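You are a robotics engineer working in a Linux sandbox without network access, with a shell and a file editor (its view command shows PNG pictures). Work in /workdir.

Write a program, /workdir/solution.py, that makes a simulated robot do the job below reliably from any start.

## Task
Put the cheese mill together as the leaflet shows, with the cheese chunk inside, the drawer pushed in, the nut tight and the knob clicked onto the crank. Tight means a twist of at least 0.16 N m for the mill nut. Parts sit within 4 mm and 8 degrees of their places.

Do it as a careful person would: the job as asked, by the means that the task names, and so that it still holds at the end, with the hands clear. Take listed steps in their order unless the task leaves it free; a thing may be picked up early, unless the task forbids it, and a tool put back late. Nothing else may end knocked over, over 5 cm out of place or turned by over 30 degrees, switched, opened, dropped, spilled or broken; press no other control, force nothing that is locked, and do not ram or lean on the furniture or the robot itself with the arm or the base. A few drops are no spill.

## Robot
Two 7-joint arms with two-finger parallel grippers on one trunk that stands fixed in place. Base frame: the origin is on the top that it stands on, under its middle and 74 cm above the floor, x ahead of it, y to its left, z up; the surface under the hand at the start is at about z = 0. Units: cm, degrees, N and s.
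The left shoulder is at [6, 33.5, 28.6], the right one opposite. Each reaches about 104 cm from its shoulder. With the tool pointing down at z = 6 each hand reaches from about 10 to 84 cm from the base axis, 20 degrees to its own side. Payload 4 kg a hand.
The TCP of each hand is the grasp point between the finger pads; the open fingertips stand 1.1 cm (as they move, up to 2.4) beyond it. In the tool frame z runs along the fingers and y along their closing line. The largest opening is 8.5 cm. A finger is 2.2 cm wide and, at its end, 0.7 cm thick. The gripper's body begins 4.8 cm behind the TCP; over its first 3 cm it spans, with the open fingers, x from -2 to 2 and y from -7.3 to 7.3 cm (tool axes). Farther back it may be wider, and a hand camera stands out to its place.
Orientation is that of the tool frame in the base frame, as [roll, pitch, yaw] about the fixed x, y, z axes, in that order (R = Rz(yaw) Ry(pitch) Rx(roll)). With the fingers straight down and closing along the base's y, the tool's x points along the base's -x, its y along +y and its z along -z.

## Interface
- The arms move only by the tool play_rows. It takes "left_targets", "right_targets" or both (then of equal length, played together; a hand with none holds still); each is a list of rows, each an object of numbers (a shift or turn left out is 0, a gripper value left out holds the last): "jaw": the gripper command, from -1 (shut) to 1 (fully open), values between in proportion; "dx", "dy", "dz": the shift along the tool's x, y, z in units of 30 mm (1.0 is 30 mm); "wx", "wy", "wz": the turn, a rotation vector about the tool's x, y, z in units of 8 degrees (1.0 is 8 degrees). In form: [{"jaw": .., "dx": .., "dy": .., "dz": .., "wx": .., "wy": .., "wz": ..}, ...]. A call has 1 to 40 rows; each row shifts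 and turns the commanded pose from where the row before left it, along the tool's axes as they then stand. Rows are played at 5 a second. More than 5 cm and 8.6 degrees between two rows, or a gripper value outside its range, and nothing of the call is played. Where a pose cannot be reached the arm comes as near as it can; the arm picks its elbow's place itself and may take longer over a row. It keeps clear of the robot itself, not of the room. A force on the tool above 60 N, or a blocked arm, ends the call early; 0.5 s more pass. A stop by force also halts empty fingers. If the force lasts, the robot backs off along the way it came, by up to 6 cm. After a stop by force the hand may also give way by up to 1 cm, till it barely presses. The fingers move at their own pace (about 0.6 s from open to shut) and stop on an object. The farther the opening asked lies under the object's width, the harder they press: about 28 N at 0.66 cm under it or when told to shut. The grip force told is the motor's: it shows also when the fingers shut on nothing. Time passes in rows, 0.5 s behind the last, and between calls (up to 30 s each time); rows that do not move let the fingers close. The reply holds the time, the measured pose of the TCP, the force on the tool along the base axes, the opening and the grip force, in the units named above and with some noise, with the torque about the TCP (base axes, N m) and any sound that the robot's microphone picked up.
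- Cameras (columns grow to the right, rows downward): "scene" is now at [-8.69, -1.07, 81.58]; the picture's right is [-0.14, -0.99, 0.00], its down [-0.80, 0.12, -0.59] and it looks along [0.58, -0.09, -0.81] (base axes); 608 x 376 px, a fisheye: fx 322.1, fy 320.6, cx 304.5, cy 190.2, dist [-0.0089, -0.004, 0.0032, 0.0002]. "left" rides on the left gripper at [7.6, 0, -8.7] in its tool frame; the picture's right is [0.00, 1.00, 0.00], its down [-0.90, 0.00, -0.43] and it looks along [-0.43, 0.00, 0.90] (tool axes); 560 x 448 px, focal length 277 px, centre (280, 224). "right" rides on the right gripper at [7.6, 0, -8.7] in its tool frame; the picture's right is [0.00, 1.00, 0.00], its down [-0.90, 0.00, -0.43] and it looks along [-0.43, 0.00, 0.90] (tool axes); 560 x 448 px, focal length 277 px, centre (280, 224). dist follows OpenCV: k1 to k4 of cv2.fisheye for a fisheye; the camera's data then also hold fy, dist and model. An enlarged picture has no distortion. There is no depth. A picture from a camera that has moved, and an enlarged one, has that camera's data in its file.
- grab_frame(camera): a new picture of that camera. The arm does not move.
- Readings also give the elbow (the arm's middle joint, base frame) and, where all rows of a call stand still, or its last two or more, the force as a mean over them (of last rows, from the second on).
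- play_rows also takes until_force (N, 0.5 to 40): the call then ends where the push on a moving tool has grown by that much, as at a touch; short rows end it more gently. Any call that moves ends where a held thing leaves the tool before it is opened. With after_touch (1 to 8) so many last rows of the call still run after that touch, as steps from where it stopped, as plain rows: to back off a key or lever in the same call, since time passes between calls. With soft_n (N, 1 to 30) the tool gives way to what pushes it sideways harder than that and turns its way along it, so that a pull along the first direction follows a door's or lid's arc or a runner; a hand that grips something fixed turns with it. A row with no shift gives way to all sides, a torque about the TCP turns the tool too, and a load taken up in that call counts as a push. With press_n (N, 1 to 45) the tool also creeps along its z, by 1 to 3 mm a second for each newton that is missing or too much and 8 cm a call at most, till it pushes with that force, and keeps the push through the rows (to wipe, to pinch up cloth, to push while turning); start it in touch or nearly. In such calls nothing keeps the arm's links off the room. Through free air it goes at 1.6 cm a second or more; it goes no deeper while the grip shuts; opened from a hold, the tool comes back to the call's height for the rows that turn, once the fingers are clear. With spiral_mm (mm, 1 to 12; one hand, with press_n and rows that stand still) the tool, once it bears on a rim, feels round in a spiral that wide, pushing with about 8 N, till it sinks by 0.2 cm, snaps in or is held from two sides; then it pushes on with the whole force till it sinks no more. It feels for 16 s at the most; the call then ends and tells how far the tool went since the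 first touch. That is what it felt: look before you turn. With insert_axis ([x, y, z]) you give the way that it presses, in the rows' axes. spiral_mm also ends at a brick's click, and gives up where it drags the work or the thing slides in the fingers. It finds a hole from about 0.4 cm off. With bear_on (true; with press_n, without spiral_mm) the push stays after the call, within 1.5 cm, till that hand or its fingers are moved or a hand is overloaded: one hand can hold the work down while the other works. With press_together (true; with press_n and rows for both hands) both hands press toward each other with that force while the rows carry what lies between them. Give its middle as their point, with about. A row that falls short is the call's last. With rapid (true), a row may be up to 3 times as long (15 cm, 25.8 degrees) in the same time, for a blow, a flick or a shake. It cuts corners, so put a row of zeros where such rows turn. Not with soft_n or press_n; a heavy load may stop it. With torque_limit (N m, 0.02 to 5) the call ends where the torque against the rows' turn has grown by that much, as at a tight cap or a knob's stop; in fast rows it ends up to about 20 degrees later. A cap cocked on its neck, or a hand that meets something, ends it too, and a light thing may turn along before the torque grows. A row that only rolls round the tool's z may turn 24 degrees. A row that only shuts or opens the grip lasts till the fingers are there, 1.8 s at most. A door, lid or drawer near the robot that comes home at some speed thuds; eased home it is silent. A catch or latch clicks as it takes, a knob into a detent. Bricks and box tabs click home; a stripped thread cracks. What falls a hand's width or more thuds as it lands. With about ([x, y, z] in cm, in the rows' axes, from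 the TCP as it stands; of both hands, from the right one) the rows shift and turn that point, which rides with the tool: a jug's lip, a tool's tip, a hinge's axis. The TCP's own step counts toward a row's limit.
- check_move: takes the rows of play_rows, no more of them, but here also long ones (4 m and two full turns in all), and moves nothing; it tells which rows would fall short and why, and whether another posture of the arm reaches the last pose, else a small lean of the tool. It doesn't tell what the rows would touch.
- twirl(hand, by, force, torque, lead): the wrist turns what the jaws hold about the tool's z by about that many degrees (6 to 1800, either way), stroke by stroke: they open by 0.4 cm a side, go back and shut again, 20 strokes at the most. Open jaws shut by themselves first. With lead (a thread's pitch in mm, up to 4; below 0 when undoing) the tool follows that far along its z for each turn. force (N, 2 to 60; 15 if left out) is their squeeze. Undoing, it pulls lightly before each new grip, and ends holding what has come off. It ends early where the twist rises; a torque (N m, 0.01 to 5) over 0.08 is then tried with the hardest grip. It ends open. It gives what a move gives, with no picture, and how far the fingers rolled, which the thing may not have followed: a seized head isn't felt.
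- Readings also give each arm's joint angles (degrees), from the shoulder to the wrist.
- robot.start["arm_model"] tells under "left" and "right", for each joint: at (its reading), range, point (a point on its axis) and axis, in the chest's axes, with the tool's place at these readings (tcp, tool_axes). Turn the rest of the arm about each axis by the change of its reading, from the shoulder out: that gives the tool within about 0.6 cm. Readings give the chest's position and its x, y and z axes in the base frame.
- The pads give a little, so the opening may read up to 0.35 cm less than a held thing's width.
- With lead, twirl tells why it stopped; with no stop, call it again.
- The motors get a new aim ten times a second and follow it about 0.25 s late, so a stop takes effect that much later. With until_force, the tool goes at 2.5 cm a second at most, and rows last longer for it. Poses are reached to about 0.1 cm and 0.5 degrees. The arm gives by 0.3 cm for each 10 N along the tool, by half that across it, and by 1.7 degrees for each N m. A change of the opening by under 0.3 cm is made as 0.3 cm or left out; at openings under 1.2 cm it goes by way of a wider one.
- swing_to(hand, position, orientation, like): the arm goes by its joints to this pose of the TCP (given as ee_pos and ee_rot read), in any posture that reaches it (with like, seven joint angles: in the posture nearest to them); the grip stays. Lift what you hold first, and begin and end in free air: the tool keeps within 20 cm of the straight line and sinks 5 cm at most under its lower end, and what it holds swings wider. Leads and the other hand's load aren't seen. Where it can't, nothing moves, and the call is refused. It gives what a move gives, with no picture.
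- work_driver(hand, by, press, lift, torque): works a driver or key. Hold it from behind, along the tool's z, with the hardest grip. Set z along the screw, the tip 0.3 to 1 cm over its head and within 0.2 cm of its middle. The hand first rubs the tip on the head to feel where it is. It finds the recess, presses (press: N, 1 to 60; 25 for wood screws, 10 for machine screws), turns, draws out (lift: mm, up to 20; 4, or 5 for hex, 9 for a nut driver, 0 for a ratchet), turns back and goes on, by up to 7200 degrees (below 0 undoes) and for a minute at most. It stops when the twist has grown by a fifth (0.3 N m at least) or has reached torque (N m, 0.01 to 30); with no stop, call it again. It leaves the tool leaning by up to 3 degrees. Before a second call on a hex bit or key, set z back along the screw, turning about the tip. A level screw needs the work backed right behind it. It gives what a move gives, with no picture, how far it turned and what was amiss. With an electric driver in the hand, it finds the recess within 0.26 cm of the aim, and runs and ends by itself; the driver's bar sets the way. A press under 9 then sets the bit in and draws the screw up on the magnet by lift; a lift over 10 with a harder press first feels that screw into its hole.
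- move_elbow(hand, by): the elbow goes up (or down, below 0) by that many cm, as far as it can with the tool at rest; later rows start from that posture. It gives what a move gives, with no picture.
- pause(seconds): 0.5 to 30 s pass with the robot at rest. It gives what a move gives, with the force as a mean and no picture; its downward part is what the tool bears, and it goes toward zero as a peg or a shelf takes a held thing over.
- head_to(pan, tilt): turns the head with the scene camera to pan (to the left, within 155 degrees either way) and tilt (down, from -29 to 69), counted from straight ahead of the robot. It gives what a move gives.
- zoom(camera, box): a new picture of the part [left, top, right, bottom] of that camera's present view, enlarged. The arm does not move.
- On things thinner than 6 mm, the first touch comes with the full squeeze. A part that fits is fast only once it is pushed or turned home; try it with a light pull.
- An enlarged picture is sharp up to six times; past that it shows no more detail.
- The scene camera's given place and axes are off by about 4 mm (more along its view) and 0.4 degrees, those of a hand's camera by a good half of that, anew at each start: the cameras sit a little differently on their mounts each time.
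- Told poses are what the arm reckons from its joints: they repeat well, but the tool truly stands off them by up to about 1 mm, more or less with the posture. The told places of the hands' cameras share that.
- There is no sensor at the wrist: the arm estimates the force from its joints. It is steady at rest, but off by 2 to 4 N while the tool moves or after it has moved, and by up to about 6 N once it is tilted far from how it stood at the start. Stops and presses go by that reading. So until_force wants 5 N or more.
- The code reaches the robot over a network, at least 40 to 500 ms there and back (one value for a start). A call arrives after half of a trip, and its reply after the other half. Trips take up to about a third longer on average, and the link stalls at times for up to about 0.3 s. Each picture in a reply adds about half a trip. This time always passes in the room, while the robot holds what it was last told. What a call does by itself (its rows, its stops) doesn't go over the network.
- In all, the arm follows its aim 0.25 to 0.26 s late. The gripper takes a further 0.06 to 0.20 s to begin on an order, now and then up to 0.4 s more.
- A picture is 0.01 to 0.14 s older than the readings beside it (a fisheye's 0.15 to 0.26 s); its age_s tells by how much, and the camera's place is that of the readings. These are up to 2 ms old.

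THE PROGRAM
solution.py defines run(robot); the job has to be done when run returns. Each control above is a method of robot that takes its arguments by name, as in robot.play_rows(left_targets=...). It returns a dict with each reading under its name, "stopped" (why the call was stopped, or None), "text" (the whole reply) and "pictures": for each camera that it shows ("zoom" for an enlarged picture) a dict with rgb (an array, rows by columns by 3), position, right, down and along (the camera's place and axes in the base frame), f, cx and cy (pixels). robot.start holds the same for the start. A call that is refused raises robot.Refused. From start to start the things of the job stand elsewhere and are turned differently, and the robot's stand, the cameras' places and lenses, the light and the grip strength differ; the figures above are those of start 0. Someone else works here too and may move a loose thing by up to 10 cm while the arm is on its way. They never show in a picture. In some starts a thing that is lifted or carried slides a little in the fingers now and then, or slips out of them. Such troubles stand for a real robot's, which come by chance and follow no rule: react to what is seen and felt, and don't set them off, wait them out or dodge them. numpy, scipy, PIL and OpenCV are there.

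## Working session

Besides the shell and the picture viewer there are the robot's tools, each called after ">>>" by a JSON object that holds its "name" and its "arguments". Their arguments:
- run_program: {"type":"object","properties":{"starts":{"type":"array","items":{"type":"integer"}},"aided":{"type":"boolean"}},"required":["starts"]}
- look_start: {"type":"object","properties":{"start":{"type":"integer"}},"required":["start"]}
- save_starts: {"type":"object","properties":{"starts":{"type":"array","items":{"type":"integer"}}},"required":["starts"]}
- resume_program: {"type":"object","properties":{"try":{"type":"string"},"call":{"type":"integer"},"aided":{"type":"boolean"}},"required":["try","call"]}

Start 0 reads:
t: 0.0
left_ee_pos: [43.41, 15.11, 35.87]
left_ee_rot: [180.0, 0.0, -180.0]
left_contact_force: [0.0, 0.0, 0.0]
left_torque: [0.0, 0.0, 0.0]
left_opening: 8.53
left_grasp_force: 0.1
left_joint angles: [0.4, 17.2, -35.0, 79.8, 9.8, 86.0, 145.1]
left_elbow: [18.1, 33.6, 68.92]
right_ee_pos: [46.44, -28.19, 33.75]
right_ee_rot: [180.0, 0.0, -180.0]
right_contact_force: [0.0, 0.0, 0.0]
right_torque: [0.0, 0.0, 0.0]
right_opening: 8.53
right_grasp_force: 0.1
right_joint angles: [-40.5, 32.5, -80.4, 84.0, 32.0, 89.9, 141.8]
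right_elbow: [22.11, -48.11, 64.39]
chest position: [0.0, 0.0, 28.58]
chest axes: [[1.0, 0.0004, 0.0], [-0.0004, 1.0, 0.0], [0.0, 0.0, 1.0]]
head pan, tilt: [-8.3, 54.0]
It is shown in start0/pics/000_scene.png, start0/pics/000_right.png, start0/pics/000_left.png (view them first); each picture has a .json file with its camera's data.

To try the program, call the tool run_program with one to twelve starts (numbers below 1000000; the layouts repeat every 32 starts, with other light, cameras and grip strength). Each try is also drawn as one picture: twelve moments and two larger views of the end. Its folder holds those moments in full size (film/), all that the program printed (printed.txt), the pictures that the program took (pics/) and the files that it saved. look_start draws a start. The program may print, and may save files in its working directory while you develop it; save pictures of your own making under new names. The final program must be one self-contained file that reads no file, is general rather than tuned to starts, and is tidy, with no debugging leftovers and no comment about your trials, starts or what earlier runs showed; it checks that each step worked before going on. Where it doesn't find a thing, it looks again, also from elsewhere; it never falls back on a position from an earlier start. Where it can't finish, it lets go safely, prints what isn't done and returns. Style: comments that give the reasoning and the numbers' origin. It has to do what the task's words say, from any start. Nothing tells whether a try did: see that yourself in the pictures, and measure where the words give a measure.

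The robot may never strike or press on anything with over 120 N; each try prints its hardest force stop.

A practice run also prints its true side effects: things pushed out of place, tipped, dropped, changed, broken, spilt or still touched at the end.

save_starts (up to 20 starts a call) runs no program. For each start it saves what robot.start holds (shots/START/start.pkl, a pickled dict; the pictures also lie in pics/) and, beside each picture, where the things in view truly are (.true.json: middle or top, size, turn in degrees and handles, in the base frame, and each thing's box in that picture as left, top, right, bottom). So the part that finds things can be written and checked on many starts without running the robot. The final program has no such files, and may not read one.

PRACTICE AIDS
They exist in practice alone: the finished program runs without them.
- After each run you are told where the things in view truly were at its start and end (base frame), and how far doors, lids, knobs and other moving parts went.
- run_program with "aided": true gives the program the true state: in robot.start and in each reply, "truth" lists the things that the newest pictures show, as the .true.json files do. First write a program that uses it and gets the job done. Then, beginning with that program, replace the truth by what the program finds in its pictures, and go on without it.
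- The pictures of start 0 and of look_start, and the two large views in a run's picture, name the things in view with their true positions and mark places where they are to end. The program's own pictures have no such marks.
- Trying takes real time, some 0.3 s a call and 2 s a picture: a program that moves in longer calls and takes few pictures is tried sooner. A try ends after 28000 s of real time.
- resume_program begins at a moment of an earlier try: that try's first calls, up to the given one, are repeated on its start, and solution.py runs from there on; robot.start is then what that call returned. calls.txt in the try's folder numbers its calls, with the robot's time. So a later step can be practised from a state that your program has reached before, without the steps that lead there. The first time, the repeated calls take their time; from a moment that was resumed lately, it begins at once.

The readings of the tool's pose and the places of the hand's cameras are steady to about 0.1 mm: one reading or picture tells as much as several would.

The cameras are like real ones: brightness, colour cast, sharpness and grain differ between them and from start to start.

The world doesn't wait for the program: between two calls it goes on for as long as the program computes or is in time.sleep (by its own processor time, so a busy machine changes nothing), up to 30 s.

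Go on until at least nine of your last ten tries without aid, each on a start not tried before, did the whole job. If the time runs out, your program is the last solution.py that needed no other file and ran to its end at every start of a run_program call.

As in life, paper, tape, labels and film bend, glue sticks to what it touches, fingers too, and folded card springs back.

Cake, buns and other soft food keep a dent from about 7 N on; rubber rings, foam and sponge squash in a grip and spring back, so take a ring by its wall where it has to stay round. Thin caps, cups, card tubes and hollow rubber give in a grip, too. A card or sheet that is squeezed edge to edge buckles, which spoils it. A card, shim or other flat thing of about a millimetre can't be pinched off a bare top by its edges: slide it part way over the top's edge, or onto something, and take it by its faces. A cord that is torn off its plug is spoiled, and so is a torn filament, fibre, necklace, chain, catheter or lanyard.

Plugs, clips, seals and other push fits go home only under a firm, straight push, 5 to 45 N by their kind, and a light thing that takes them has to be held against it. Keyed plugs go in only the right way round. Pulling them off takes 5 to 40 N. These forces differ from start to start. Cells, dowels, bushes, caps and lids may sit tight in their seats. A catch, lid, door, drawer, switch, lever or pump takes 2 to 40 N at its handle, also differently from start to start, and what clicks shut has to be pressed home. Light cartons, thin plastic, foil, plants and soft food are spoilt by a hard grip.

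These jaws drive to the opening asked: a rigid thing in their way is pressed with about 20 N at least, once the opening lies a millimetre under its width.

```bash
cd /workdir; ls -laR . | head -50; for f in start0/pics/*.json; do echo $f; cat $f; echo; done; nproc; free -g; python3 --version; python3 -c "import numpy, scipy, cv2, PIL; print(numpy.__version__, scipy.__version__, cv2.__version__, PIL.__version__)"
```

```text
.:
total 16
drwxr-xr-x  4 agent agent 4096 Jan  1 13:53 .
drwxr-xr-x 22 root  root  4096 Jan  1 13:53 ..
drwxr-xr-x  2 agent agent 4096 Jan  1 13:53 pics
drwxr-xr-x  3 agent agent 4096 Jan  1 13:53 start0

./pics:
total 8
drwxr-xr-x 2 agent agent 4096 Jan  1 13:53 .
drwxr-xr-x 4 agent agent 4096 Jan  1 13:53 ..

./start0:
total 12
drwxr-xr-x 3 agent agent 4096 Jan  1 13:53 .
drwxr-xr-x 4 agent agent 4096 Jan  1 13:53 ..
drwxr-xr-x 2 agent agent 4096 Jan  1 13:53 pics

./start0/pics:
total 1072
drwxr-xr-x 2 agent agent   4096 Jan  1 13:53 .
drwxr-xr-x 3 agent agent   4096 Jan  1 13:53 ..
-rw-r--r-- 1 agent agent    192 Jan  1  1970 000_left.json
-rw-r--r-- 1 agent agent 352337 Jan  1  1970 000_left.png
-rw-r--r-- 1 agent agent    191 Jan  1  1970 000_right.json
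-rw-r--r-- 1 agent agent 378292 Jan  1  1970 000_right.png
-rw-r--r-- 1 agent agent    270 Jan  1  1970 000_scene.json
-rw-r--r-- 1 agent agent 337422 Jan  1  1970 000_scene.png
start0/pics/000_left.json
{"position": [35.87, 15.13, 44.58], "right": [-0.001, 1.0, -0.0005], "down": [0.9029, 0.0011, 0.4299], "along": [0.4299, 0.0001, -0.9029], "f": 277.4, "cx": 280.0, "cy": 224.0, "age_s": 0.038}
start0/pics/000_right.json
{"position": [38.88, -28.23, 42.46], "right": [-0.001, 1.0, 0.0004], "down": [0.9025, 0.0007, 0.4307], "along": [0.4307, 0.0008, -0.9025], "f": 277.4, "cx": 280.0, "cy": 224.0, "age_s": 0.02}
start0/pics/000_scene.json
{"position": [-8.69, -1.07, 81.58], "right": [-0.1445, -0.9895, 0.0], "down": [-0.8003, 0.1169, -0.588], "along": [0.5819, -0.085, -0.8088], "f": 322.1, "cx": 304.5, "cy": 190.2, "fy": 320.6, "dist": [-0.0089, -0.004, 0.0032, 0.0002], "model": "fisheye", "age_s": 0.194}
2
               total        used        free      shared  buff/cache   available
Mem:               3           0           3           0           0           3
Swap:              0           0           0
Python 3.13.15
2.3.5 1.16.1 4.12.0 12.3.0
```

View /workdir/start0/pics/000_scene.png

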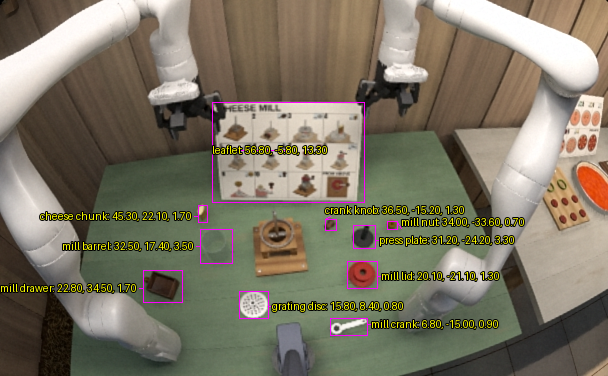

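View /workdir/start0/pics/000_right.png

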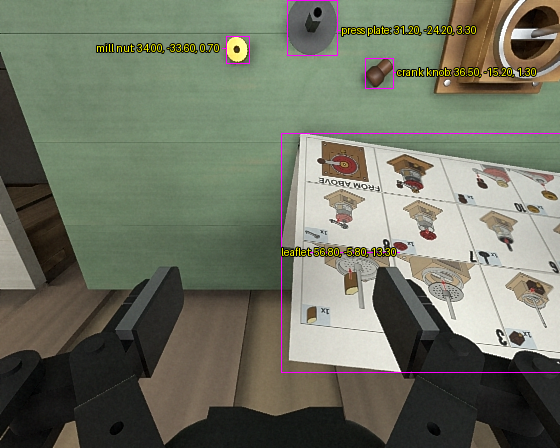

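View /workdir/start0/pics/000_left.png

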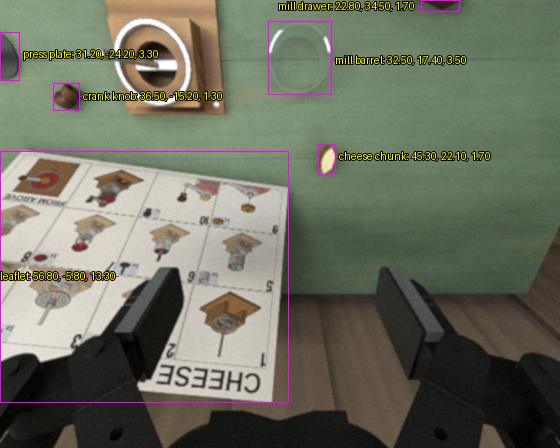

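```bash
cd /workdir; cat > solution.py <<'E'
import numpy as np
from PIL import Image
def run(robot):
    print(robot.start.keys())
    print(robot.start['text'])
    print(robot.start['arm_model'])
    print(robot.start.get('truth'))
    r=robot.zoom(camera='scene', box=[205,95,375,210]); print(r['text'], r['pictures']['zoom']['rgb'].shape)
    for i in range(2):
        for j in range(2):
            r=robot.zoom(camera='scene', box=[210+i*72,100+j*48,210+i*72+86,100+j*48+58])
    r=robot.zoom(camera='scene', box=[235,205,325,285])
    print({k:v for k,v in r['pictures']['zoom'].items() if k!='rgb'})
E
```

```text
(no output)
```

>>> {"name": "run_program", "arguments": {"starts": [0], "aided": true}}

```text
start 0: the program ran to its end; ended at 1 s after 6 calls; force stops 0; side effects: none; picture: runs/001_start0/film.png
truly, at the start (base frame, cm): mill drawer middle [22.8, 34.5, 1.7], turned 159.0 degrees; grating disc middle [15.8, 8.4, 0.8], turned -26.0 degrees; cheese chunk middle [45.3, 22.1, 1.7], turned -104.0 degrees; mill barrel middle [32.5, 17.4, 3.5], turned -119.0 degrees; press plate middle [31.2, -24.2, 3.3], turned -63.0 degrees; mill lid middle [20.1, -21.1, 1.3], turned 32.0 degrees; mill crank middle [6.8, -15.0, 0.9], turned -84.0 degrees; crank knob middle [36.5, -15.2, 1.3], turned -46.0 degrees; mill nut middle [34.0, -33.6, 0.7], turned 7.0 degrees; leaflet middle [56.8, -5.8, 13.3], turned -98.0 degrees
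truly, at the end (base frame, cm): mill drawer middle [22.8, 34.5, 1.7], turned 159.0 degrees; grating disc middle [15.8, 8.4, 0.8], turned -26.0 degrees; cheese chunk middle [45.3, 22.1, 1.7], turned -104.0 degrees; mill barrel middle [32.5, 17.4, 3.5], turned -119.0 degrees; press plate middle [31.2, -24.2, 3.3], turned -63.0 degrees; mill lid middle [20.1, -21.1, 1.3], turned 32.0 degrees; mill crank middle [6.8, -15.0, 0.9], turned -84.0 degrees; crank knob middle [36.5, -15.2, 1.3], turned -46.0 degrees; mill nut middle [34.0, -33.6, 0.7], turned 7.0 degrees; leaflet middle [56.8, -5.8, 13.3], turned -98.0 degrees
 'slides': [False, False, False, False, False, False, False], 'tcp': [43.42, 15.09, 7.3], 'tool_axes': [[-1.0, -0.0002, 0.0002], [-0.0002, 1.0, 0.0], [-0.0002, 0.0, -1.0]]}, 'right': {'at': [-40.48, 32.46, -80.39, 84.04, 31.96, 89.86, 141.78], 'range': [[-175.0, 175.0], [-126.0, 126.0], [-175.0, 175.0], [2.0, 145.0], [-175.0, 175.0], [-117.0, 117.0], [-175.0, 175.0]], 'point': [[6.0, -33.0, -12.83], [5.65, -33.41, 0.0], [13.83, -41.22, 17.75], [22.08, -48.13, 35.84], [38.12, -34.81, 36.15], [46.43, -28.24, 36.13], [46.43, -28.21, 19.38]], 'axis': [[0.0, 0.0, 1.0], [0.6491, 0.7607, 0.0], [-0.4083, 0.3484, -0.8437], [-0.5244, 0.667, 0.5292], [-0.7855, -0.6189, 0.0016], [-0.6189, 0.7855, 0.0], [-0.0007, -0.0005, 1.0]], 'slides': [False, False, False, False, False, False, False], 'tcp': [46.44, -28.21, 5.18], 'tool_axes': [[-1.0, -0.0002, -0.0007], [-0.0002, 1.0, 0.0005], [0.0007, 0.0005, -1.0]]}}
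[{'name': 'mill drawer', 'centre': [22.8, 34.5, 1.7], 'size': [5.8, 10.0, 3.3], 'yaw': 159.0, 'tilt': 0, 'foot_top_z': [0.0, 3.3]}, {'name': 'grating disc', 'centre': [15.8, 8.4, 0.8], 'size': [7.4, 7.4, 1.6], 'yaw': -26.0, 'tilt': 0, 'foot_top_z': [0.0, 1.6]}, {'name': 'cheese chunk', 'centre': [45.3, 22.1, 1.7], 'size': [1.9, 4.2, 3.4], 'yaw': -104.0, 'tilt': 0, 'foot_top_z': [0.0, 3.4]}, {'name': 'mill barrel', 'centre': [32.5, 17.4, 3.5], 'size': [7.4, 7.4, 7.0], 'yaw': -119.0, 'tilt': 0, 'foot_top_z': [0.0, 7.0]}, {'name': 'press plate', 'centre': [31.2, -24.2, 3.3], 'size': [6.3, 6.3, 6.6], 'yaw': -63.0, 'tilt': 0, 'foot_top_z': [0.0, 6.6]}, {'name': 'mill lid', 'centre': [20.1, -21.1, 1.3], 'size': [7.6, 7.6, 2.6], 'yaw': 32.0, 'tilt': 0, 'foot_top_z': [0.0, 2.6]}, {'name': 'mill crank', 'centre': [6.8, -15.0, 0.9], 'size': [9.4, 3.1, 1.9], 'yaw': -84.0, 'tilt': 0, 'foot_top_z': [0.0, 1.9]}, {'name': 'crank knob', 'centre': [36.5, -15.2, 1.3], 'size': [2.5, 2.5, 3.1], 'yaw': -46.0, 'tilt': 95, 'foot_top_z': [-0.1, 2.6]}, {'name': 'mill nut', 'centre': [34.0, -33.6, 0.7], 'size': [2.9, 2.9, 1.4], 'yaw': 7.0, 'tilt': 0, 'foot_top_z': [0.0, 1.4]}, {'name': 'leaflet', 'centre': [56.8, -5.8, 13.3], 'size': [42.0, 19.3, 26.5], 'yaw': -98.0, 'tilt': 0, 'foot_top_z': [0.0, 26.5]}]
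3.37 times; it has an f, cx and cy of its own (608, 608, 3)
{'position': array([-8.69, -1.07, 81.58]), 'right': array([-0.1449, -0.9894,  0.    ]), 'down': array([-0.8003,  0.1172, -0.588 ]), 'along': array([ 0.5818, -0.0852, -0.8088]), 'f': 2084.0, 'cx': 471.0, 'cy': -67.7, 'age_s': 0.189}
```

>>> {"name": "save_starts", "arguments": {"starts": [0,1,2,3,4,5,6,7,8,9,10,11,12,13,14,15]}}

```text
shots/0: start.pkl, pics/000_scene.true.json, pics/000_right.true.json, pics/000_left.true.json
shots/1: start.pkl, pics/000_scene.true.json, pics/000_right.true.json, pics/000_left.true.json
shots/2: start.pkl, pics/000_scene.true.json, pics/000_right.true.json, pics/000_left.true.json
shots/3: start.pkl, pics/000_scene.true.json, pics/000_right.true.json, pics/000_left.true.json
shots/4: start.pkl, pics/000_scene.true.json, pics/000_right.true.json, pics/000_left.true.json
shots/5: start.pkl, pics/000_scene.true.json, pics/000_right.true.json, pics/000_left.true.json
shots/6: start.pkl, pics/000_scene.true.json, pics/000_right.true.json, pics/000_left.true.json
shots/7: start.pkl, pics/000_scene.true.json, pics/000_right.true.json, pics/000_left.true.json
shots/8: start.pkl, pics/000_scene.true.json, pics/000_right.true.json, pics/000_left.true.json
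shots/9: start.pkl, pics/000_scene.true.json, pics/000_right.true.json, pics/000_left.true.json
shots/10: start.pkl, pics/000_scene.true.json, pics/000_right.true.json, pics/000_left.true.json
shots/11: start.pkl, pics/000_scene.true.json, pics/000_right.true.json, pics/000_left.true.json
shots/12: start.pkl, pics/000_scene.true.json, pics/000_right.true.json, pics/000_left.true.json
shots/13: start.pkl, pics/000_scene.true.json, pics/000_right.true.json, pics/000_left.true.json
shots/14: start.pkl, pics/000_scene.true.json, pics/000_right.true.json, pics/000_left.true.json
shots/15: start.pkl, pics/000_scene.true.json, pics/000_right.true.json, pics/000_left.true.json
```

```bash
cd /workdir; ls -R runs/001_start0; cat runs/001_start0/printed.txt | head -c 3500; cat runs/001_start0/calls.txt; cat shots/1/pics/000_scene.true.json
```

```text
runs/001_start0:
calls.txt
film
film.png
pics
printed.txt
solution.py

runs/001_start0/film:
00_0s.png
01_0s.png
02_0s.png
03_0s.png
04_0s.png
05_0s.png
06_1s.png
07_1s.png
08_1s.png
09_1s.png
10_1s.png
11_1s.png

runs/001_start0/pics:
000_left.json
000_left.png
000_right.json
000_right.png
000_scene.json
000_scene.png
001_zoom.json
001_zoom.png
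002_zoom.json
002_zoom.png
003_zoom.json
003_zoom.png
004_zoom.json
004_zoom.png
005_zoom.json
005_zoom.png
006_zoom.json
006_zoom.png
dict_keys(['stopped', 'text', 't', 'left_ee_pos', 'left_ee_rot', 'left_contact_force', 'left_torque', 'left_opening', 'left_grasp_force', 'left_joint angles', 'left_elbow', 'right_ee_pos', 'right_ee_rot', 'right_contact_force', 'right_torque', 'right_opening', 'right_grasp_force', 'right_joint angles', 'right_elbow', 'chest position', 'chest axes', 'head pan, tilt', 'truth', 'pictures', 'arm_model'])
t: 0.0
left_ee_pos: [43.41, 15.11, 35.87]
left_ee_rot: [180.0, 0.0, -180.0]
left_contact_force: [0.0, 0.0, 0.0]
left_torque: [0.0, 0.0, 0.0]
left_opening: 8.53
left_grasp_force: 0.1
left_joint angles: [0.4, 17.2, -35.0, 79.8, 9.8, 86.0, 145.1]
left_elbow: [18.1, 33.6, 68.92]
right_ee_pos: [46.44, -28.19, 33.75]
right_ee_rot: [180.0, 0.0, -180.0]
right_contact_force: [0.0, 0.0, 0.0]
right_torque: [0.0, 0.0, 0.0]
right_opening: 8.53
right_grasp_force: 0.1
right_joint angles: [-40.5, 32.5, -80.4, 84.0, 32.0, 89.9, 141.8]
right_elbow: [22.11, -48.11, 64.39]
chest position: [0.0, 0.0, 28.58]
chest axes: [[1.0, 0.0004, 0.0], [-0.0004, 1.0, 0.0], [0.0, 0.0, 1.0]]
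head pan, tilt: [-8.3, 54.0]
{'left': {'at': [0.44, 17.16, -34.96, 79.82, 9.75, 86.05, 145.13], 'range': [[-175.0, 175.0], [-126.0, 126.0], [-175.0, 175.0], [2.0, 145.0], [-175.0, 175.0], [-117.0, 117.0], [-175.0, 175.0]], 'point': [[6.0, 33.0, -12.83], [6.0, 33.54, 0.0], [12.22, 34.13, 20.11], [18.07, 33.56, 40.31], [34.78, 21.16, 38.98], [43.44, 15.1, 38.25], [43.43, 15.09, 21.5]], 'axis': [[0.0, 0.0, -1.0], [0.0076, 1.0, 0.0], [0.295, -0.0022, 0.9555], [0.5537, 0.8154, -0.1691], [0.8186, -0.5702, -0.0691], [0.5716, 0.8205, -0.0001], [-0.0002, 0.0, -1.0]], 'slides': [False, False, False, False, False, False, False], 'tcp': [43.42, 15.09, 7.3], 'tool_axes': [[-1.0, -0.0002, 0.0002], [-0.0002, 1.0, 0.0], [-0.0002, 0.0, -1.0]]}, 'right': {'at': [-40.48, 32.46, -80.39, 84.04, 31.96, 89.86, 141.78], 'range': [[-175.0, 175.0], [-126.0, 126.0], [-175.0, 175.0], [2.0, 145.0], [-175.0, 175.0], [-117.0, 117.0], [-175.0, 175.0]], 'point': [[6.0, -33.0, -12.83], [5.65, -33.41, 0.0], [13.83, -41.22, 17.75], [22.08, -48.13, 35.84], [38.12, -34.81, 36.15], [46.43, -28.24, 36.13], [46.43, -28.21, 19.38]], 'axis': [[0.0, 0.0, 1.0], [0.6491, 0.7607, 0.0], [-0.4083, 0.3484, -0.8437], [-0.5244, 0.667, 0.5292], [-0.7855, -0.6189, 0.0016], [-0.6189, 0.7855, 0.0], [-0.0007, -0.0005, 1.0]], 'slides': [False, False, False, False, False, False, False], 'tcp': [46.44, -28.21, 5.18], 'tool_axes': [[-1.0, -0.0002, -0.0007], [-0.0002, 1.0, 0.0005], [0.0007, 0.0005, -1.0]]}}
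[{'name': 'mill drawer', 'centre': [22.8, 34.5, 1.7], 'size': [5.8, 10.0, 3.3], 'yaw': 159.0, 'tilt': 0, 'foot_top_z': [0.0, 3.3]}, {'name': 'grating disc', 'centre': [15.8, 8.4, 0.8], 'size': [7.4, 7.4, 1.6], 'yaw': -26.0, 'tilt': 0, 'foot_top_z': [0.0, 1.6]}, {'name': 'cheese chunk', 'centre': [45.3, 22.1, 1.7], 'size': [1.9, 4.2, 3.4], 'yaw': -104.0, 'tilt': 0, 'foot_top_z': [0.0, 3.4]}, {'name': 'mill barrel', 'centre': [32.5, 17.4, 3.5], 'size': [7.4, 7.4, 7.0], 'yaw': -119.0, 'tilt': 0, 'foot_top_z': [0.0, 7.0]}, {'name': 'press plate', 'centre': [31.2, -24.2, 3.3], 'size': [6.3, 6.3, 6.6], 'yaw': -63.0, 'tilt': 0, 'foot_top_z': [0.0, 6.6]}, {'name': 'mill lid', 'centre': [20.1, -21.1, 1.3], 'size': [7.6, 7.6, 2.6], 'yaw': 32.0, 'tilt': 0, 'foot_top_z': [0.0, 2.6]}, {'name': 'mill crank', 'centre': [6.8, -15.0, 0.9], 'size': [9.4, 3.1, 1.9], 'yaw': -84.0, 'tilt': 0, 'foot_top_z': [0.0, 1.9]}, {'name': 'crank knob', 'centre': [36.5, -15.2, 11 0.1 s zoom
2 0.2 s zoom
3 0.3 s zoom
4 0.4 s zoom
5 0.5 s zoom
6 0.6 s zoom
{"time_s": 0.0, "things": [{"name": "mill drawer", "centre": [14.1, -0.1, 1.7], "size": [5.8, 10.0, 3.3], "yaw": 116.0, "tilt": 0, "foot_top_z": [0.0, 3.3], "box": [284, 214, 320, 250]}, {"name": "grating disc", "centre": [28.3, 21.4, 0.8], "size": [7.4, 7.4, 1.6], "yaw": 7.0, "tilt": 0, "foot_top_z": [0.0, 1.6], "box": [208, 176, 234, 200]}, {"name": "cheese chunk", "centre": [9.6, 16.5, 1.7], "size": [1.9, 4.2, 3.4], "yaw": 40.0, "tilt": 0, "foot_top_z": [0.0, 3.4], "box": [226, 244, 243, 258]}, {"name": "mill barrel", "centre": [41.6, 17.5, 3.5], "size": [7.4, 7.4, 7.0], "yaw": 94.0, "tilt": 0, "foot_top_z": [0.0, 7.0], "box": [219, 122, 250, 157]}, {"name": "press plate", "centre": [43.2, 2.7, 3.3], "size": [6.3, 6.3, 6.6], "yaw": -141.0, "tilt": 0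, "foot_top_z": [0.0, 6.6], "box": [276, 124, 297, 145]}, {"name": "mill lid", "centre": [42.1, -14.2, 1.3], "size": [7.6, 7.6, 2.6], "yaw": -55.0, "tilt": 0, "foot_top_z": [0.0, 2.6], "box": [331, 127, 357, 151]}, {"name": "mill crank", "centre": [27.7, -29.1, 0.9], "size": [9.4, 3.1, 1.9], "yaw": 4.0, "tilt": 0, "foot_top_z": [0.0, 1.9], "box": [395, 165, 410, 197]}, {"name": "crank knob", "centre": [31.4, -19.4, 1.3], "size": [2.5, 2.5, 3.1], "yaw": 56.0, "tilt": 95, "foot_top_z": [-0.1, 2.6], "box": [360, 163, 372, 173]}, {"name": "mill nut", "centre": [24.3, -18.8, 0.7], "size": [2.9, 2.9, 1.4], "yaw": -58.0, "tilt": 0, "foot_top_z": [0.0, 1.4], "box": [363, 187, 373, 199]}, {"name": "leaflet", "centre": [61.0, 3.9, 13.3], "size": [42.0, 19.3, 26.5], "yaw": -91.0, "tilt": 0, "foot_top_z": [0.0, 26.5], "box": [201, 19, 356, 121]}]}
```

View /workdir/runs/001_start0/pics/001_zoom.png

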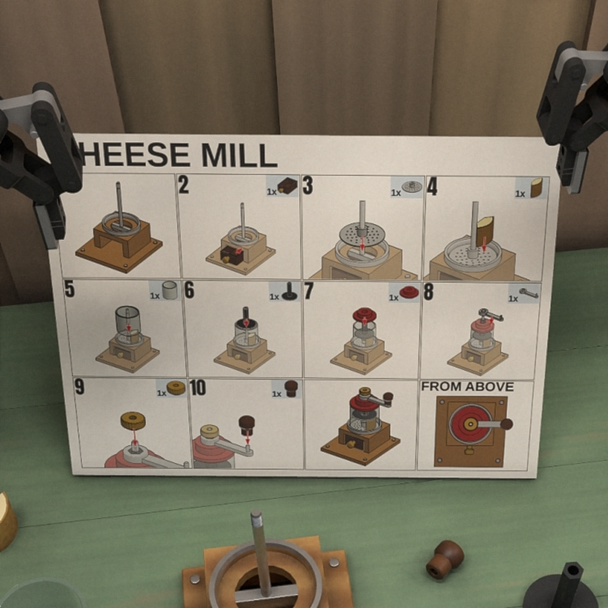

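View /workdir/runs/001_start0/pics/002_zoom.png

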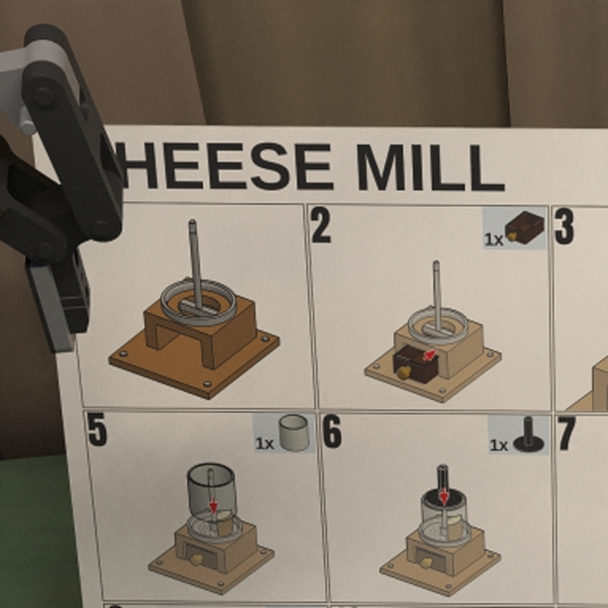

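View /workdir/runs/001_start0/pics/003_zoom.png

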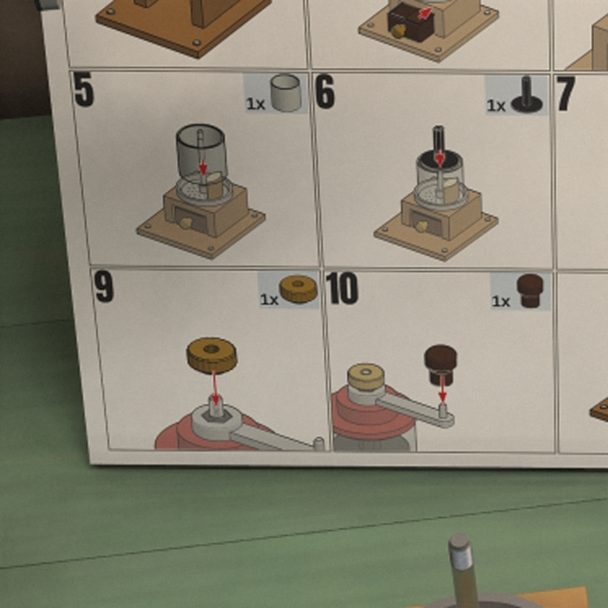

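View /workdir/runs/001_start0/pics/004_zoom.png

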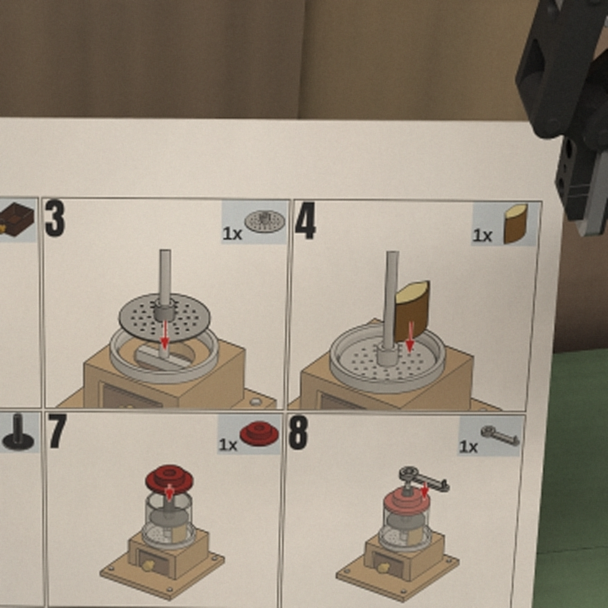

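View /workdir/runs/001_start0/pics/005_zoom.png

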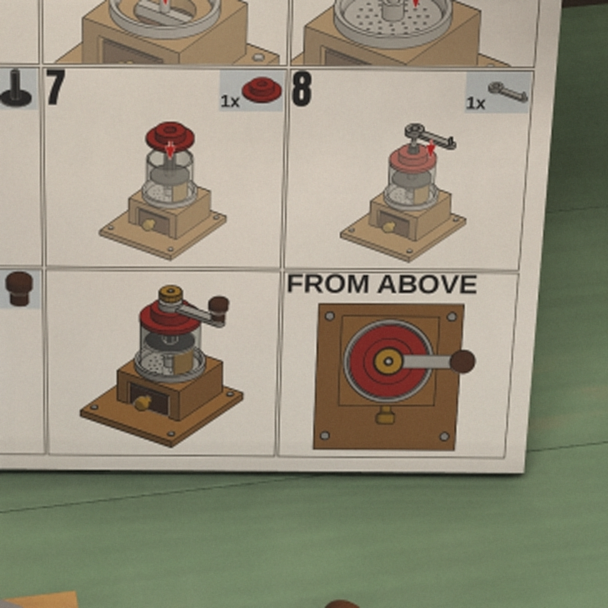

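View /workdir/runs/001_start0/pics/006_zoom.png

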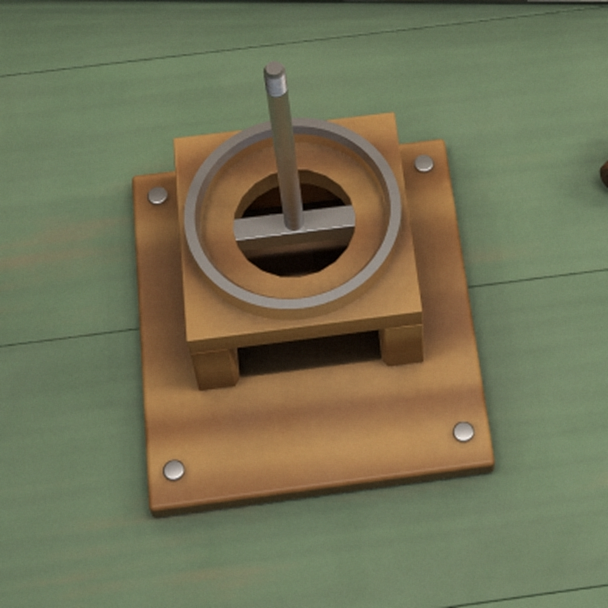

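View /workdir/runs/001_start0/film.png

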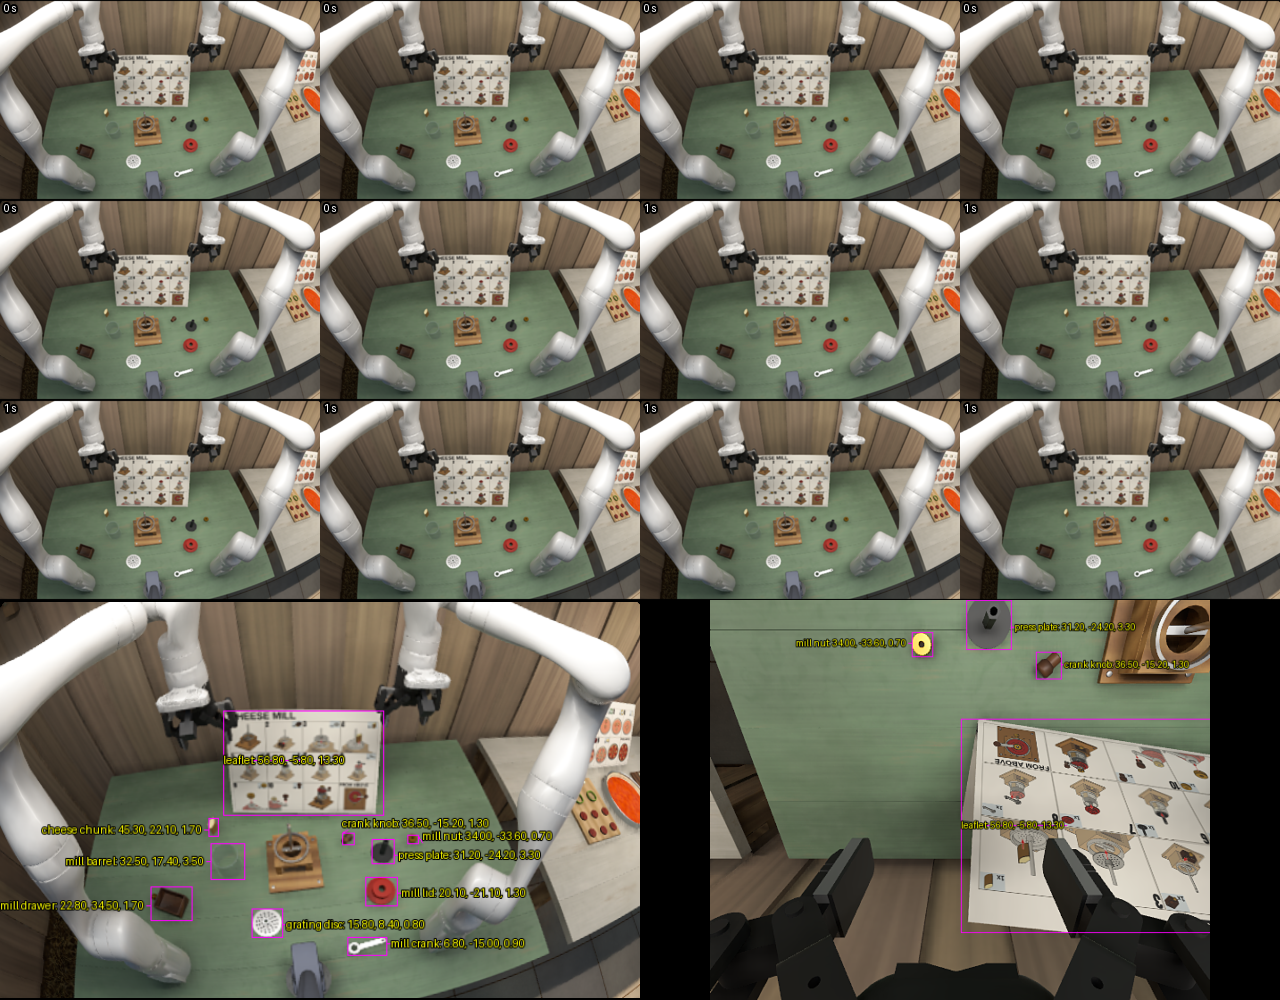

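>>> {"name": "save_starts", "arguments": {"starts": [16,17,18,19]}}

```text
shots/16: start.pkl, pics/000_scene.true.json, pics/000_right.true.json, pics/000_left.true.json
shots/17: start.pkl, pics/000_scene.true.json, pics/000_right.true.json, pics/000_left.true.json
shots/18: start.pkl, pics/000_scene.true.json, pics/000_right.true.json, pics/000_left.true.json
shots/19: start.pkl, pics/000_scene.true.json, pics/000_right.true.json, pics/000_left.true.json
```

```bash
cd /workdir; mkdir -p w; cat > w/mont.py <<'E'
import sys
from PIL import Image, ImageDraw
def mont(files,out,cols,scale=1.0,labels=None):
    ims=[Image.open(f).convert('RGB') if isinstance(f,str) else Image.fromarray(f) for f in files]
    w=int(max(i.width for i in ims)*scale);h=int(max(i.height for i in ims)*scale)
    rows=(len(ims)+cols-1)//cols
    M=Image.new('RGB',(w*cols,h*rows))
    for k,i in enumerate(ims):
        i=i.resize((int(i.width*scale),int(i.height*scale)),Image.LANCZOS)
        d=ImageDraw.Draw(i); t=labels[k] if labels else (files[k][-22:] if isinstance(files[k],str) else str(k))
        d.rectangle([0,0,6*len(t)+4,12],fill=(0,0,0)); d.text((2,0),t,fill=(255,255,0))
        M.paste(i,((k%cols)*w,(k//cols)*h))
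    M.save(out)
if __name__=='__main__':
    mont(sys.argv[4:],sys.argv[1],int(sys.argv[2]),float(sys.argv[3]))
E
python3 - <<'E'
import sys; sys.path.insert(0,'w')
from mont import mont
mont([f'shots/{i}/pics/000_scene.png' for i in range(1,10)],'w/m1.png',3,1,[str(i) for i in range(1,10)])
mont([f'shots/{i}/pics/000_scene.png' for i in range(10,19)],'w/m2.png',3,1,[str(i) for i in range(10,19)])
import json,pickle
for i in range(20):
    t=json.load(open(f'shots/{i}/pics/000_scene.true.json'))['things']
    s=pickle.load(open(f'shots/{i}/start.pkl','rb'))
    print(i,s['left_ee_pos'],s['right_ee_pos'],s['head pan, tilt'],s['chest position'],s['pictures']['scene']['position'])
    print('   ',' '.join(f"{x['name'].split()[-1]}({x['centre'][0]:.0f},{x['centre'][1]:.0f},{x['centre'][2]};{x['yaw']:.0f},{x['tilt']})" for x in t))
    if i==0: S={x['name']:x['size'] for x in t}
    for x in t:
        if S.get(x['name'])!=x['size']: print('      size',x['name'],x['size'])
E
```

```text
0 [43.41, 15.11, 35.87] [46.44, -28.19, 33.75] [-8.3, 54.0] [0.0, 0.0, 28.58] [-8.69 -1.07 81.58]
    drawer(23,34,1.7;159,0) disc(16,8,0.8;-26,0) chunk(45,22,1.7;-104,0) barrel(32,17,3.5;-119,0) plate(31,-24,3.3;-63,0) lid(20,-21,1.3;32,0) crank(7,-15,0.9;-84,0) knob(36,-15,1.3;-46,95) nut(34,-34,0.7;7,0) leaflet(57,-6,13.3;-98,0)
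1 [35.94, 11.26, 42.21] [36.7, -27.75, 36.98] [-3.1, 65.2] [0.02, 0.01, 28.58] [-9.91 -0.33 80.25]
    drawer(14,-0,1.7;116,0) disc(28,21,0.8;7,0) chunk(10,16,1.7;40,0) barrel(42,18,3.5;94,0) plate(43,3,3.3;-141,0) lid(42,-14,1.3;-55,0) crank(28,-29,0.9;4,0) knob(31,-19,1.3;56,95) nut(24,-19,0.7;-58,0) leaflet(61,4,13.3;-91,0)
2 [43.44, 40.68, 36.61] [37.58, 1.33, 34.41] [-8.5, 48.6] [0.01, -0.0, 28.57] [-8.18 -1.17 82.29]
    drawer(24,39,1.7;79,0) disc(40,23,0.8;171,0) chunk(43,35,1.7;122,0) barrel(25,-12,3.5;-16,0) plate(41,12,3.3;74,0) lid(54,-25,1.3;-34,0) crank(15,-24,0.9;148,0) knob(35,-24,1.3;-32,95) nut(18,13,0.7;-91,0) leaflet(59,8,13.3;-91,0)
3 [45.52, 6.67, 39.16] [36.23, -28.29, 38.96] [-31.2, 55.6] [0.02, 0.01, 28.58] [-9.82 -3.74 81.37]
    drawer(29,7,1.7;32,0) disc(11,15,0.8;32,0) chunk(25,31,1.7;33,0) barrel(50,21,3.5;-73,0) plate(34,-23,3.3;113,0) lid(31,-35,1.3;34,0) crank(16,-6,0.9;128,0) knob(18,-28,1.3;170,95) nut(22,-35,0.7;134,0) leaflet(52,-10,13.3;-86,0)
4 [54.27, -1.01, 29.76] [36.93, -44.64, 39.34] [-20.4, 68.8] [0.0, 0.01, 28.57] [-10.72  -1.98  79.88]
    drawer(49,20,1.7;78,0) disc(35,27,0.8;98,0) chunk(24,1,1.7;97,0) barrel(40,8,3.5;23,0) plate(39,-28,3.3;-122,0) lid(32,-50,1.3;-142,0) crank(22,-38,0.9;-140,0) knob(20,-12,1.3;164,95) nut(31,-24,0.7;-168,0) leaflet(60,-8,13.3;-92,0)
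5 [45.96, -0.18, 37.14] [35.76, -51.52, 34.72] [4.7, 68.8] [-0.02, 0.0, 28.59] [-10.38   0.46  79.88]
    drawer(20,2,1.7;-36,0) disc(25,22,0.8;119,0) chunk(38,-12,1.7;-159,0) barrel(32,-0,3.5;-128,0) plate(39,-38,3.3;-93,0) lid(29,-51,1.3;-34,0) crank(1,-15,0.9;97,0) knob(12,-20,1.3;155,95) nut(28,-29,0.7;106,0) leaflet(55,-11,13.3;-90,0)
6 [35.3, 13.24, 42.06] [41.13, -20.57, 35.9] [-20.6, 68.6] [0.0, -0.0, 28.57] [-10.7  -2.   79.9]
    drawer(26,18,1.7;24,0) disc(28,36,0.8;3,0) chunk(47,3,1.7;-88,0) barrel(42,20,3.5;-30,0) plate(35,-17,3.3;45,0) lid(14,-8,1.3;-135,0) crank(18,-28,0.9;130,0) knob(28,-37,1.3;-71,95) nut(16,13,0.7;81,0) leaflet(61,-2,13.3;-88,0)
7 [48.36, 31.06, 32.94] [42.61, -17.27, 37.22] [11.9, 68.8] [-0.0, 0.02, 28.57] [-10.48   1.15  79.88]
    drawer(14,9,1.7;75,0) disc(38,23,0.8;13,0) chunk(13,20,1.7;-146,0) barrel(36,33,3.5;-164,0) plate(28,-12,3.3;-155,0) lid(37,-23,1.3;38,0) crank(37,13,0.9;171,0) knob(4,-17,1.3;-81,95) nut(25,-21,0.7;45,0) leaflet(61,4,13.3;-91,0)
8 [43.92, 13.55, 34.5] [39.3, -23.93, 34.2] [0.5, 61.9] [0.01, -0.01, 28.56] [-9.490e+00  6.000e-02  8.061e+01]
    drawer(55,19,1.7;-160,0) disc(65,17,0.8;88,0) chunk(65,-15,1.7;166,0) barrel(76,-8,3.5;-11,0) plate(26,-15,3.3;-147,0) lid(38,14,1.3;-33,0) crank(44,-6,0.9;-173,0) knob(36,-13,1.3;5,95) nut(46,-14,0.7;137,0) leaflet(61,-31,13.3;177,0)
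9 [42.16, 18.37, 34.59] [41.69, -19.38, 37.9] [-0.1, 59.8] [-0.0, 0.01, 28.56] [-9.250e+00 -2.000e-02  8.085e+01]
    drawer(49,16,1.7;90,0) disc(64,17,0.8;-27,0) chunk(82,2,1.7;116,0) barrel(91,0,3.5;103,0) plate(43,-16,3.3;-11,0) lid(68,-14,1.3;-13,0) crank(28,12,0.9;-3,0) knob(42,25,1.3;-2,95) nut(38,2,0.7;-41,0) leaflet(60,-31,13.3;180,0)
10 [41.03, 20.78, 31.9] [40.32, -22.1, 32.54] [-30.5, 58.9] [-0.01, -0.0, 28.58] [-10.1   -3.48  80.96]
    drawer(63,13,1.7;42,0) disc(101,-6,0.8;87,0) chunk(74,-12,1.7;-47,0) barrel(76,2,3.5;165,0) plate(43,7,3.3;129,0) lid(31,-8,1.3;-82,0) crank(44,-11,0.9;6,0) knob(31,14,1.3;-135,95) nut(48,-3,0.7;126,0) leaflet(61,-31,13.3;-177,0)
11 [33.48, 17.13, 40.87] [34.81, -14.16, 42.16] [30.4, 32.7] [-0.0, -0.0, 28.6] [-8.21  4.57 84.66]
    drawer(75,-10,1.7;115,0) disc(84,17,0.8;102,0) chunk(54,-15,1.7;31,0) barrel(89,1,3.5;-15,0) plate(44,2,3.3;38,0) lid(48,15,1.3;-111,0) crank(35,14,0.9;-81,0) knob(41,-8,1.3;-152,95) nut(66,12,0.7;-117,0) leaflet(60,-30,13.3;179,0)
12 [47.4, 26.52, 32.32] [36.15, -10.44, 40.55] [-21.0, 64.6] [0.0, -0.0, 28.59] [-10.23  -2.21  80.31]
    drawer(18,34,1.7;-53,0) disc(24,10,0.8;-68,0) chunk(48,20,1.7;55,0) barrel(30,25,3.5;104,0) plate(45,-10,3.3;68,0) lid(43,-21,1.3;88,0) crank(27,-19,0.9;13,0) knob(26,-26,1.3;19,95) nut(13,-9,0.7;115,0) leaflet(61,-8,13.3;-91,0)
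13 [53.98, 6.45, 35.21] [40.6, -36.08, 34.53] [-9.6, 68.8] [0.01, -0.02, 28.57] [-10.44  -0.94  79.88]
    drawer(35,21,1.7;-50,0) disc(24,4,0.8;-134,0) chunk(9,15,1.7;62,0) barrel(38,10,3.5;-86,0) plate(25,-22,3.3;-18,0) lid(33,-34,1.3;-9,0) crank(14,-19,0.9;-177,0) nut(49,-47,0.7;53,0) leaflet(59,-10,13.3;-90,0)
14 [45.96, 0.79, 37.4] [48.91, -39.06, 34.31] [-19.4, 50.2] [-0.01, -0.01, 28.56] [-8.68 -2.58 82.07]
    drawer(21,34,1.7;-157,0) disc(45,35,0.8;-29,0) chunk(12,4,1.7;-178,0) barrel(26,20,3.5;-70,0) plate(33,-33,3.3;8,0) lid(12,-7,1.3;-37,0) crank(19,-27,0.9;172,0) knob(32,-26,1.3;71,95) nut(2,-12,0.7;-59,0) leaflet(53,5,13.3;-89,0)
15 [45.95, -1.6, 42.61] [32.4, -47.77, 42.78] [8.7, 64.5] [-0.01, 0.0, 28.58] [-9.87  0.94 80.29]
    drawer(38,-9,1.7;168,0) disc(18,15,0.8;170,0) chunk(9,2,1.7;41,0) barrel(36,17,3.5;2,0) plate(32,-22,3.3;90,0) lid(32,-34,1.3;94,0) crank(10,-22,0.9;-96,0) knob(17,-3,1.3;77,95) nut(23,-29,0.7;129,0) leaflet(54,-10,13.3;-89,0)
16 [41.88, 19.0, 33.15] [35.87, -11.32, 42.47] [-11.2, 46.2] [-0.01, -0.01, 28.59] [-8.03 -1.58 82.62]
    drawer(70,15,1.7;5,0) disc(76,-7,0.8;-96,0) chunk(73,-16,1.7;164,0) barrel(80,4,3.5;-6,0) plate(42,4,3.3;30,0) lid(57,17,1.3;94,0) crank(56,-13,0.9;148,0) knob(44,-8,1.3;146,95) nut(26,15,0.7;-132,0)
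17 [45.88, 2.92, 39.96] [35.78, -28.91, 36.39] [0.4, 48.5] [0.01, -0.01, 28.6] [-8.080e+00  4.000e-02  8.231e+01]
    drawer(42,-5,1.7;-169,0) disc(14,15,0.8;16,0) chunk(21,24,1.7;177,0) barrel(42,32,3.5;171,0) plate(12,-22,3.3;-116,0) lid(29,-21,1.3;148,0) crank(11,-1,0.9;-61,0) knob(32,-11,1.3;149,95) nut(26,-36,0.7;-102,0) leaflet(61,-7,13.3;-90,0)
18 [35.37, 12.75, 38.21] [43.38, -15.35, 33.21] [26.6, 60.3] [0.0, 0.01, 28.58] [-10.02   3.    80.79]
    drawer(73,12,1.7;-118,0) disc(96,3,0.8;-15,0) chunk(71,-0,1.7;10,0) barrel(82,-5,3.5;-90,0) plate(61,14,3.3;13,0) lid(37,19,1.3;-111,0) crank(41,8,0.9;147,0) knob(37,-2,1.3;176,95) nut(26,-16,0.7;-57,0) leaflet(55,-26,13.3;-176,0)
19 [34.57, 14.77, 42.23] [41.97, -18.82, 33.2] [-5.7, 53.8] [-0.01, -0.01, 28.58] [-8.63 -0.74 81.6 ]
    drawer(65,6,1.7;21,0) disc(76,-11,0.8;95,0) chunk(92,4,1.7;-163,0) barrel(34,-9,3.5;41,0) plate(28,23,3.3;-40,0) lid(19,1,1.3;60,0) crank(38,8,0.9;113,0) knob(39,16,1.3;88,95) nut(51,-16,0.7;-117,0) leaflet(44,-31,13.3;179,0)
```

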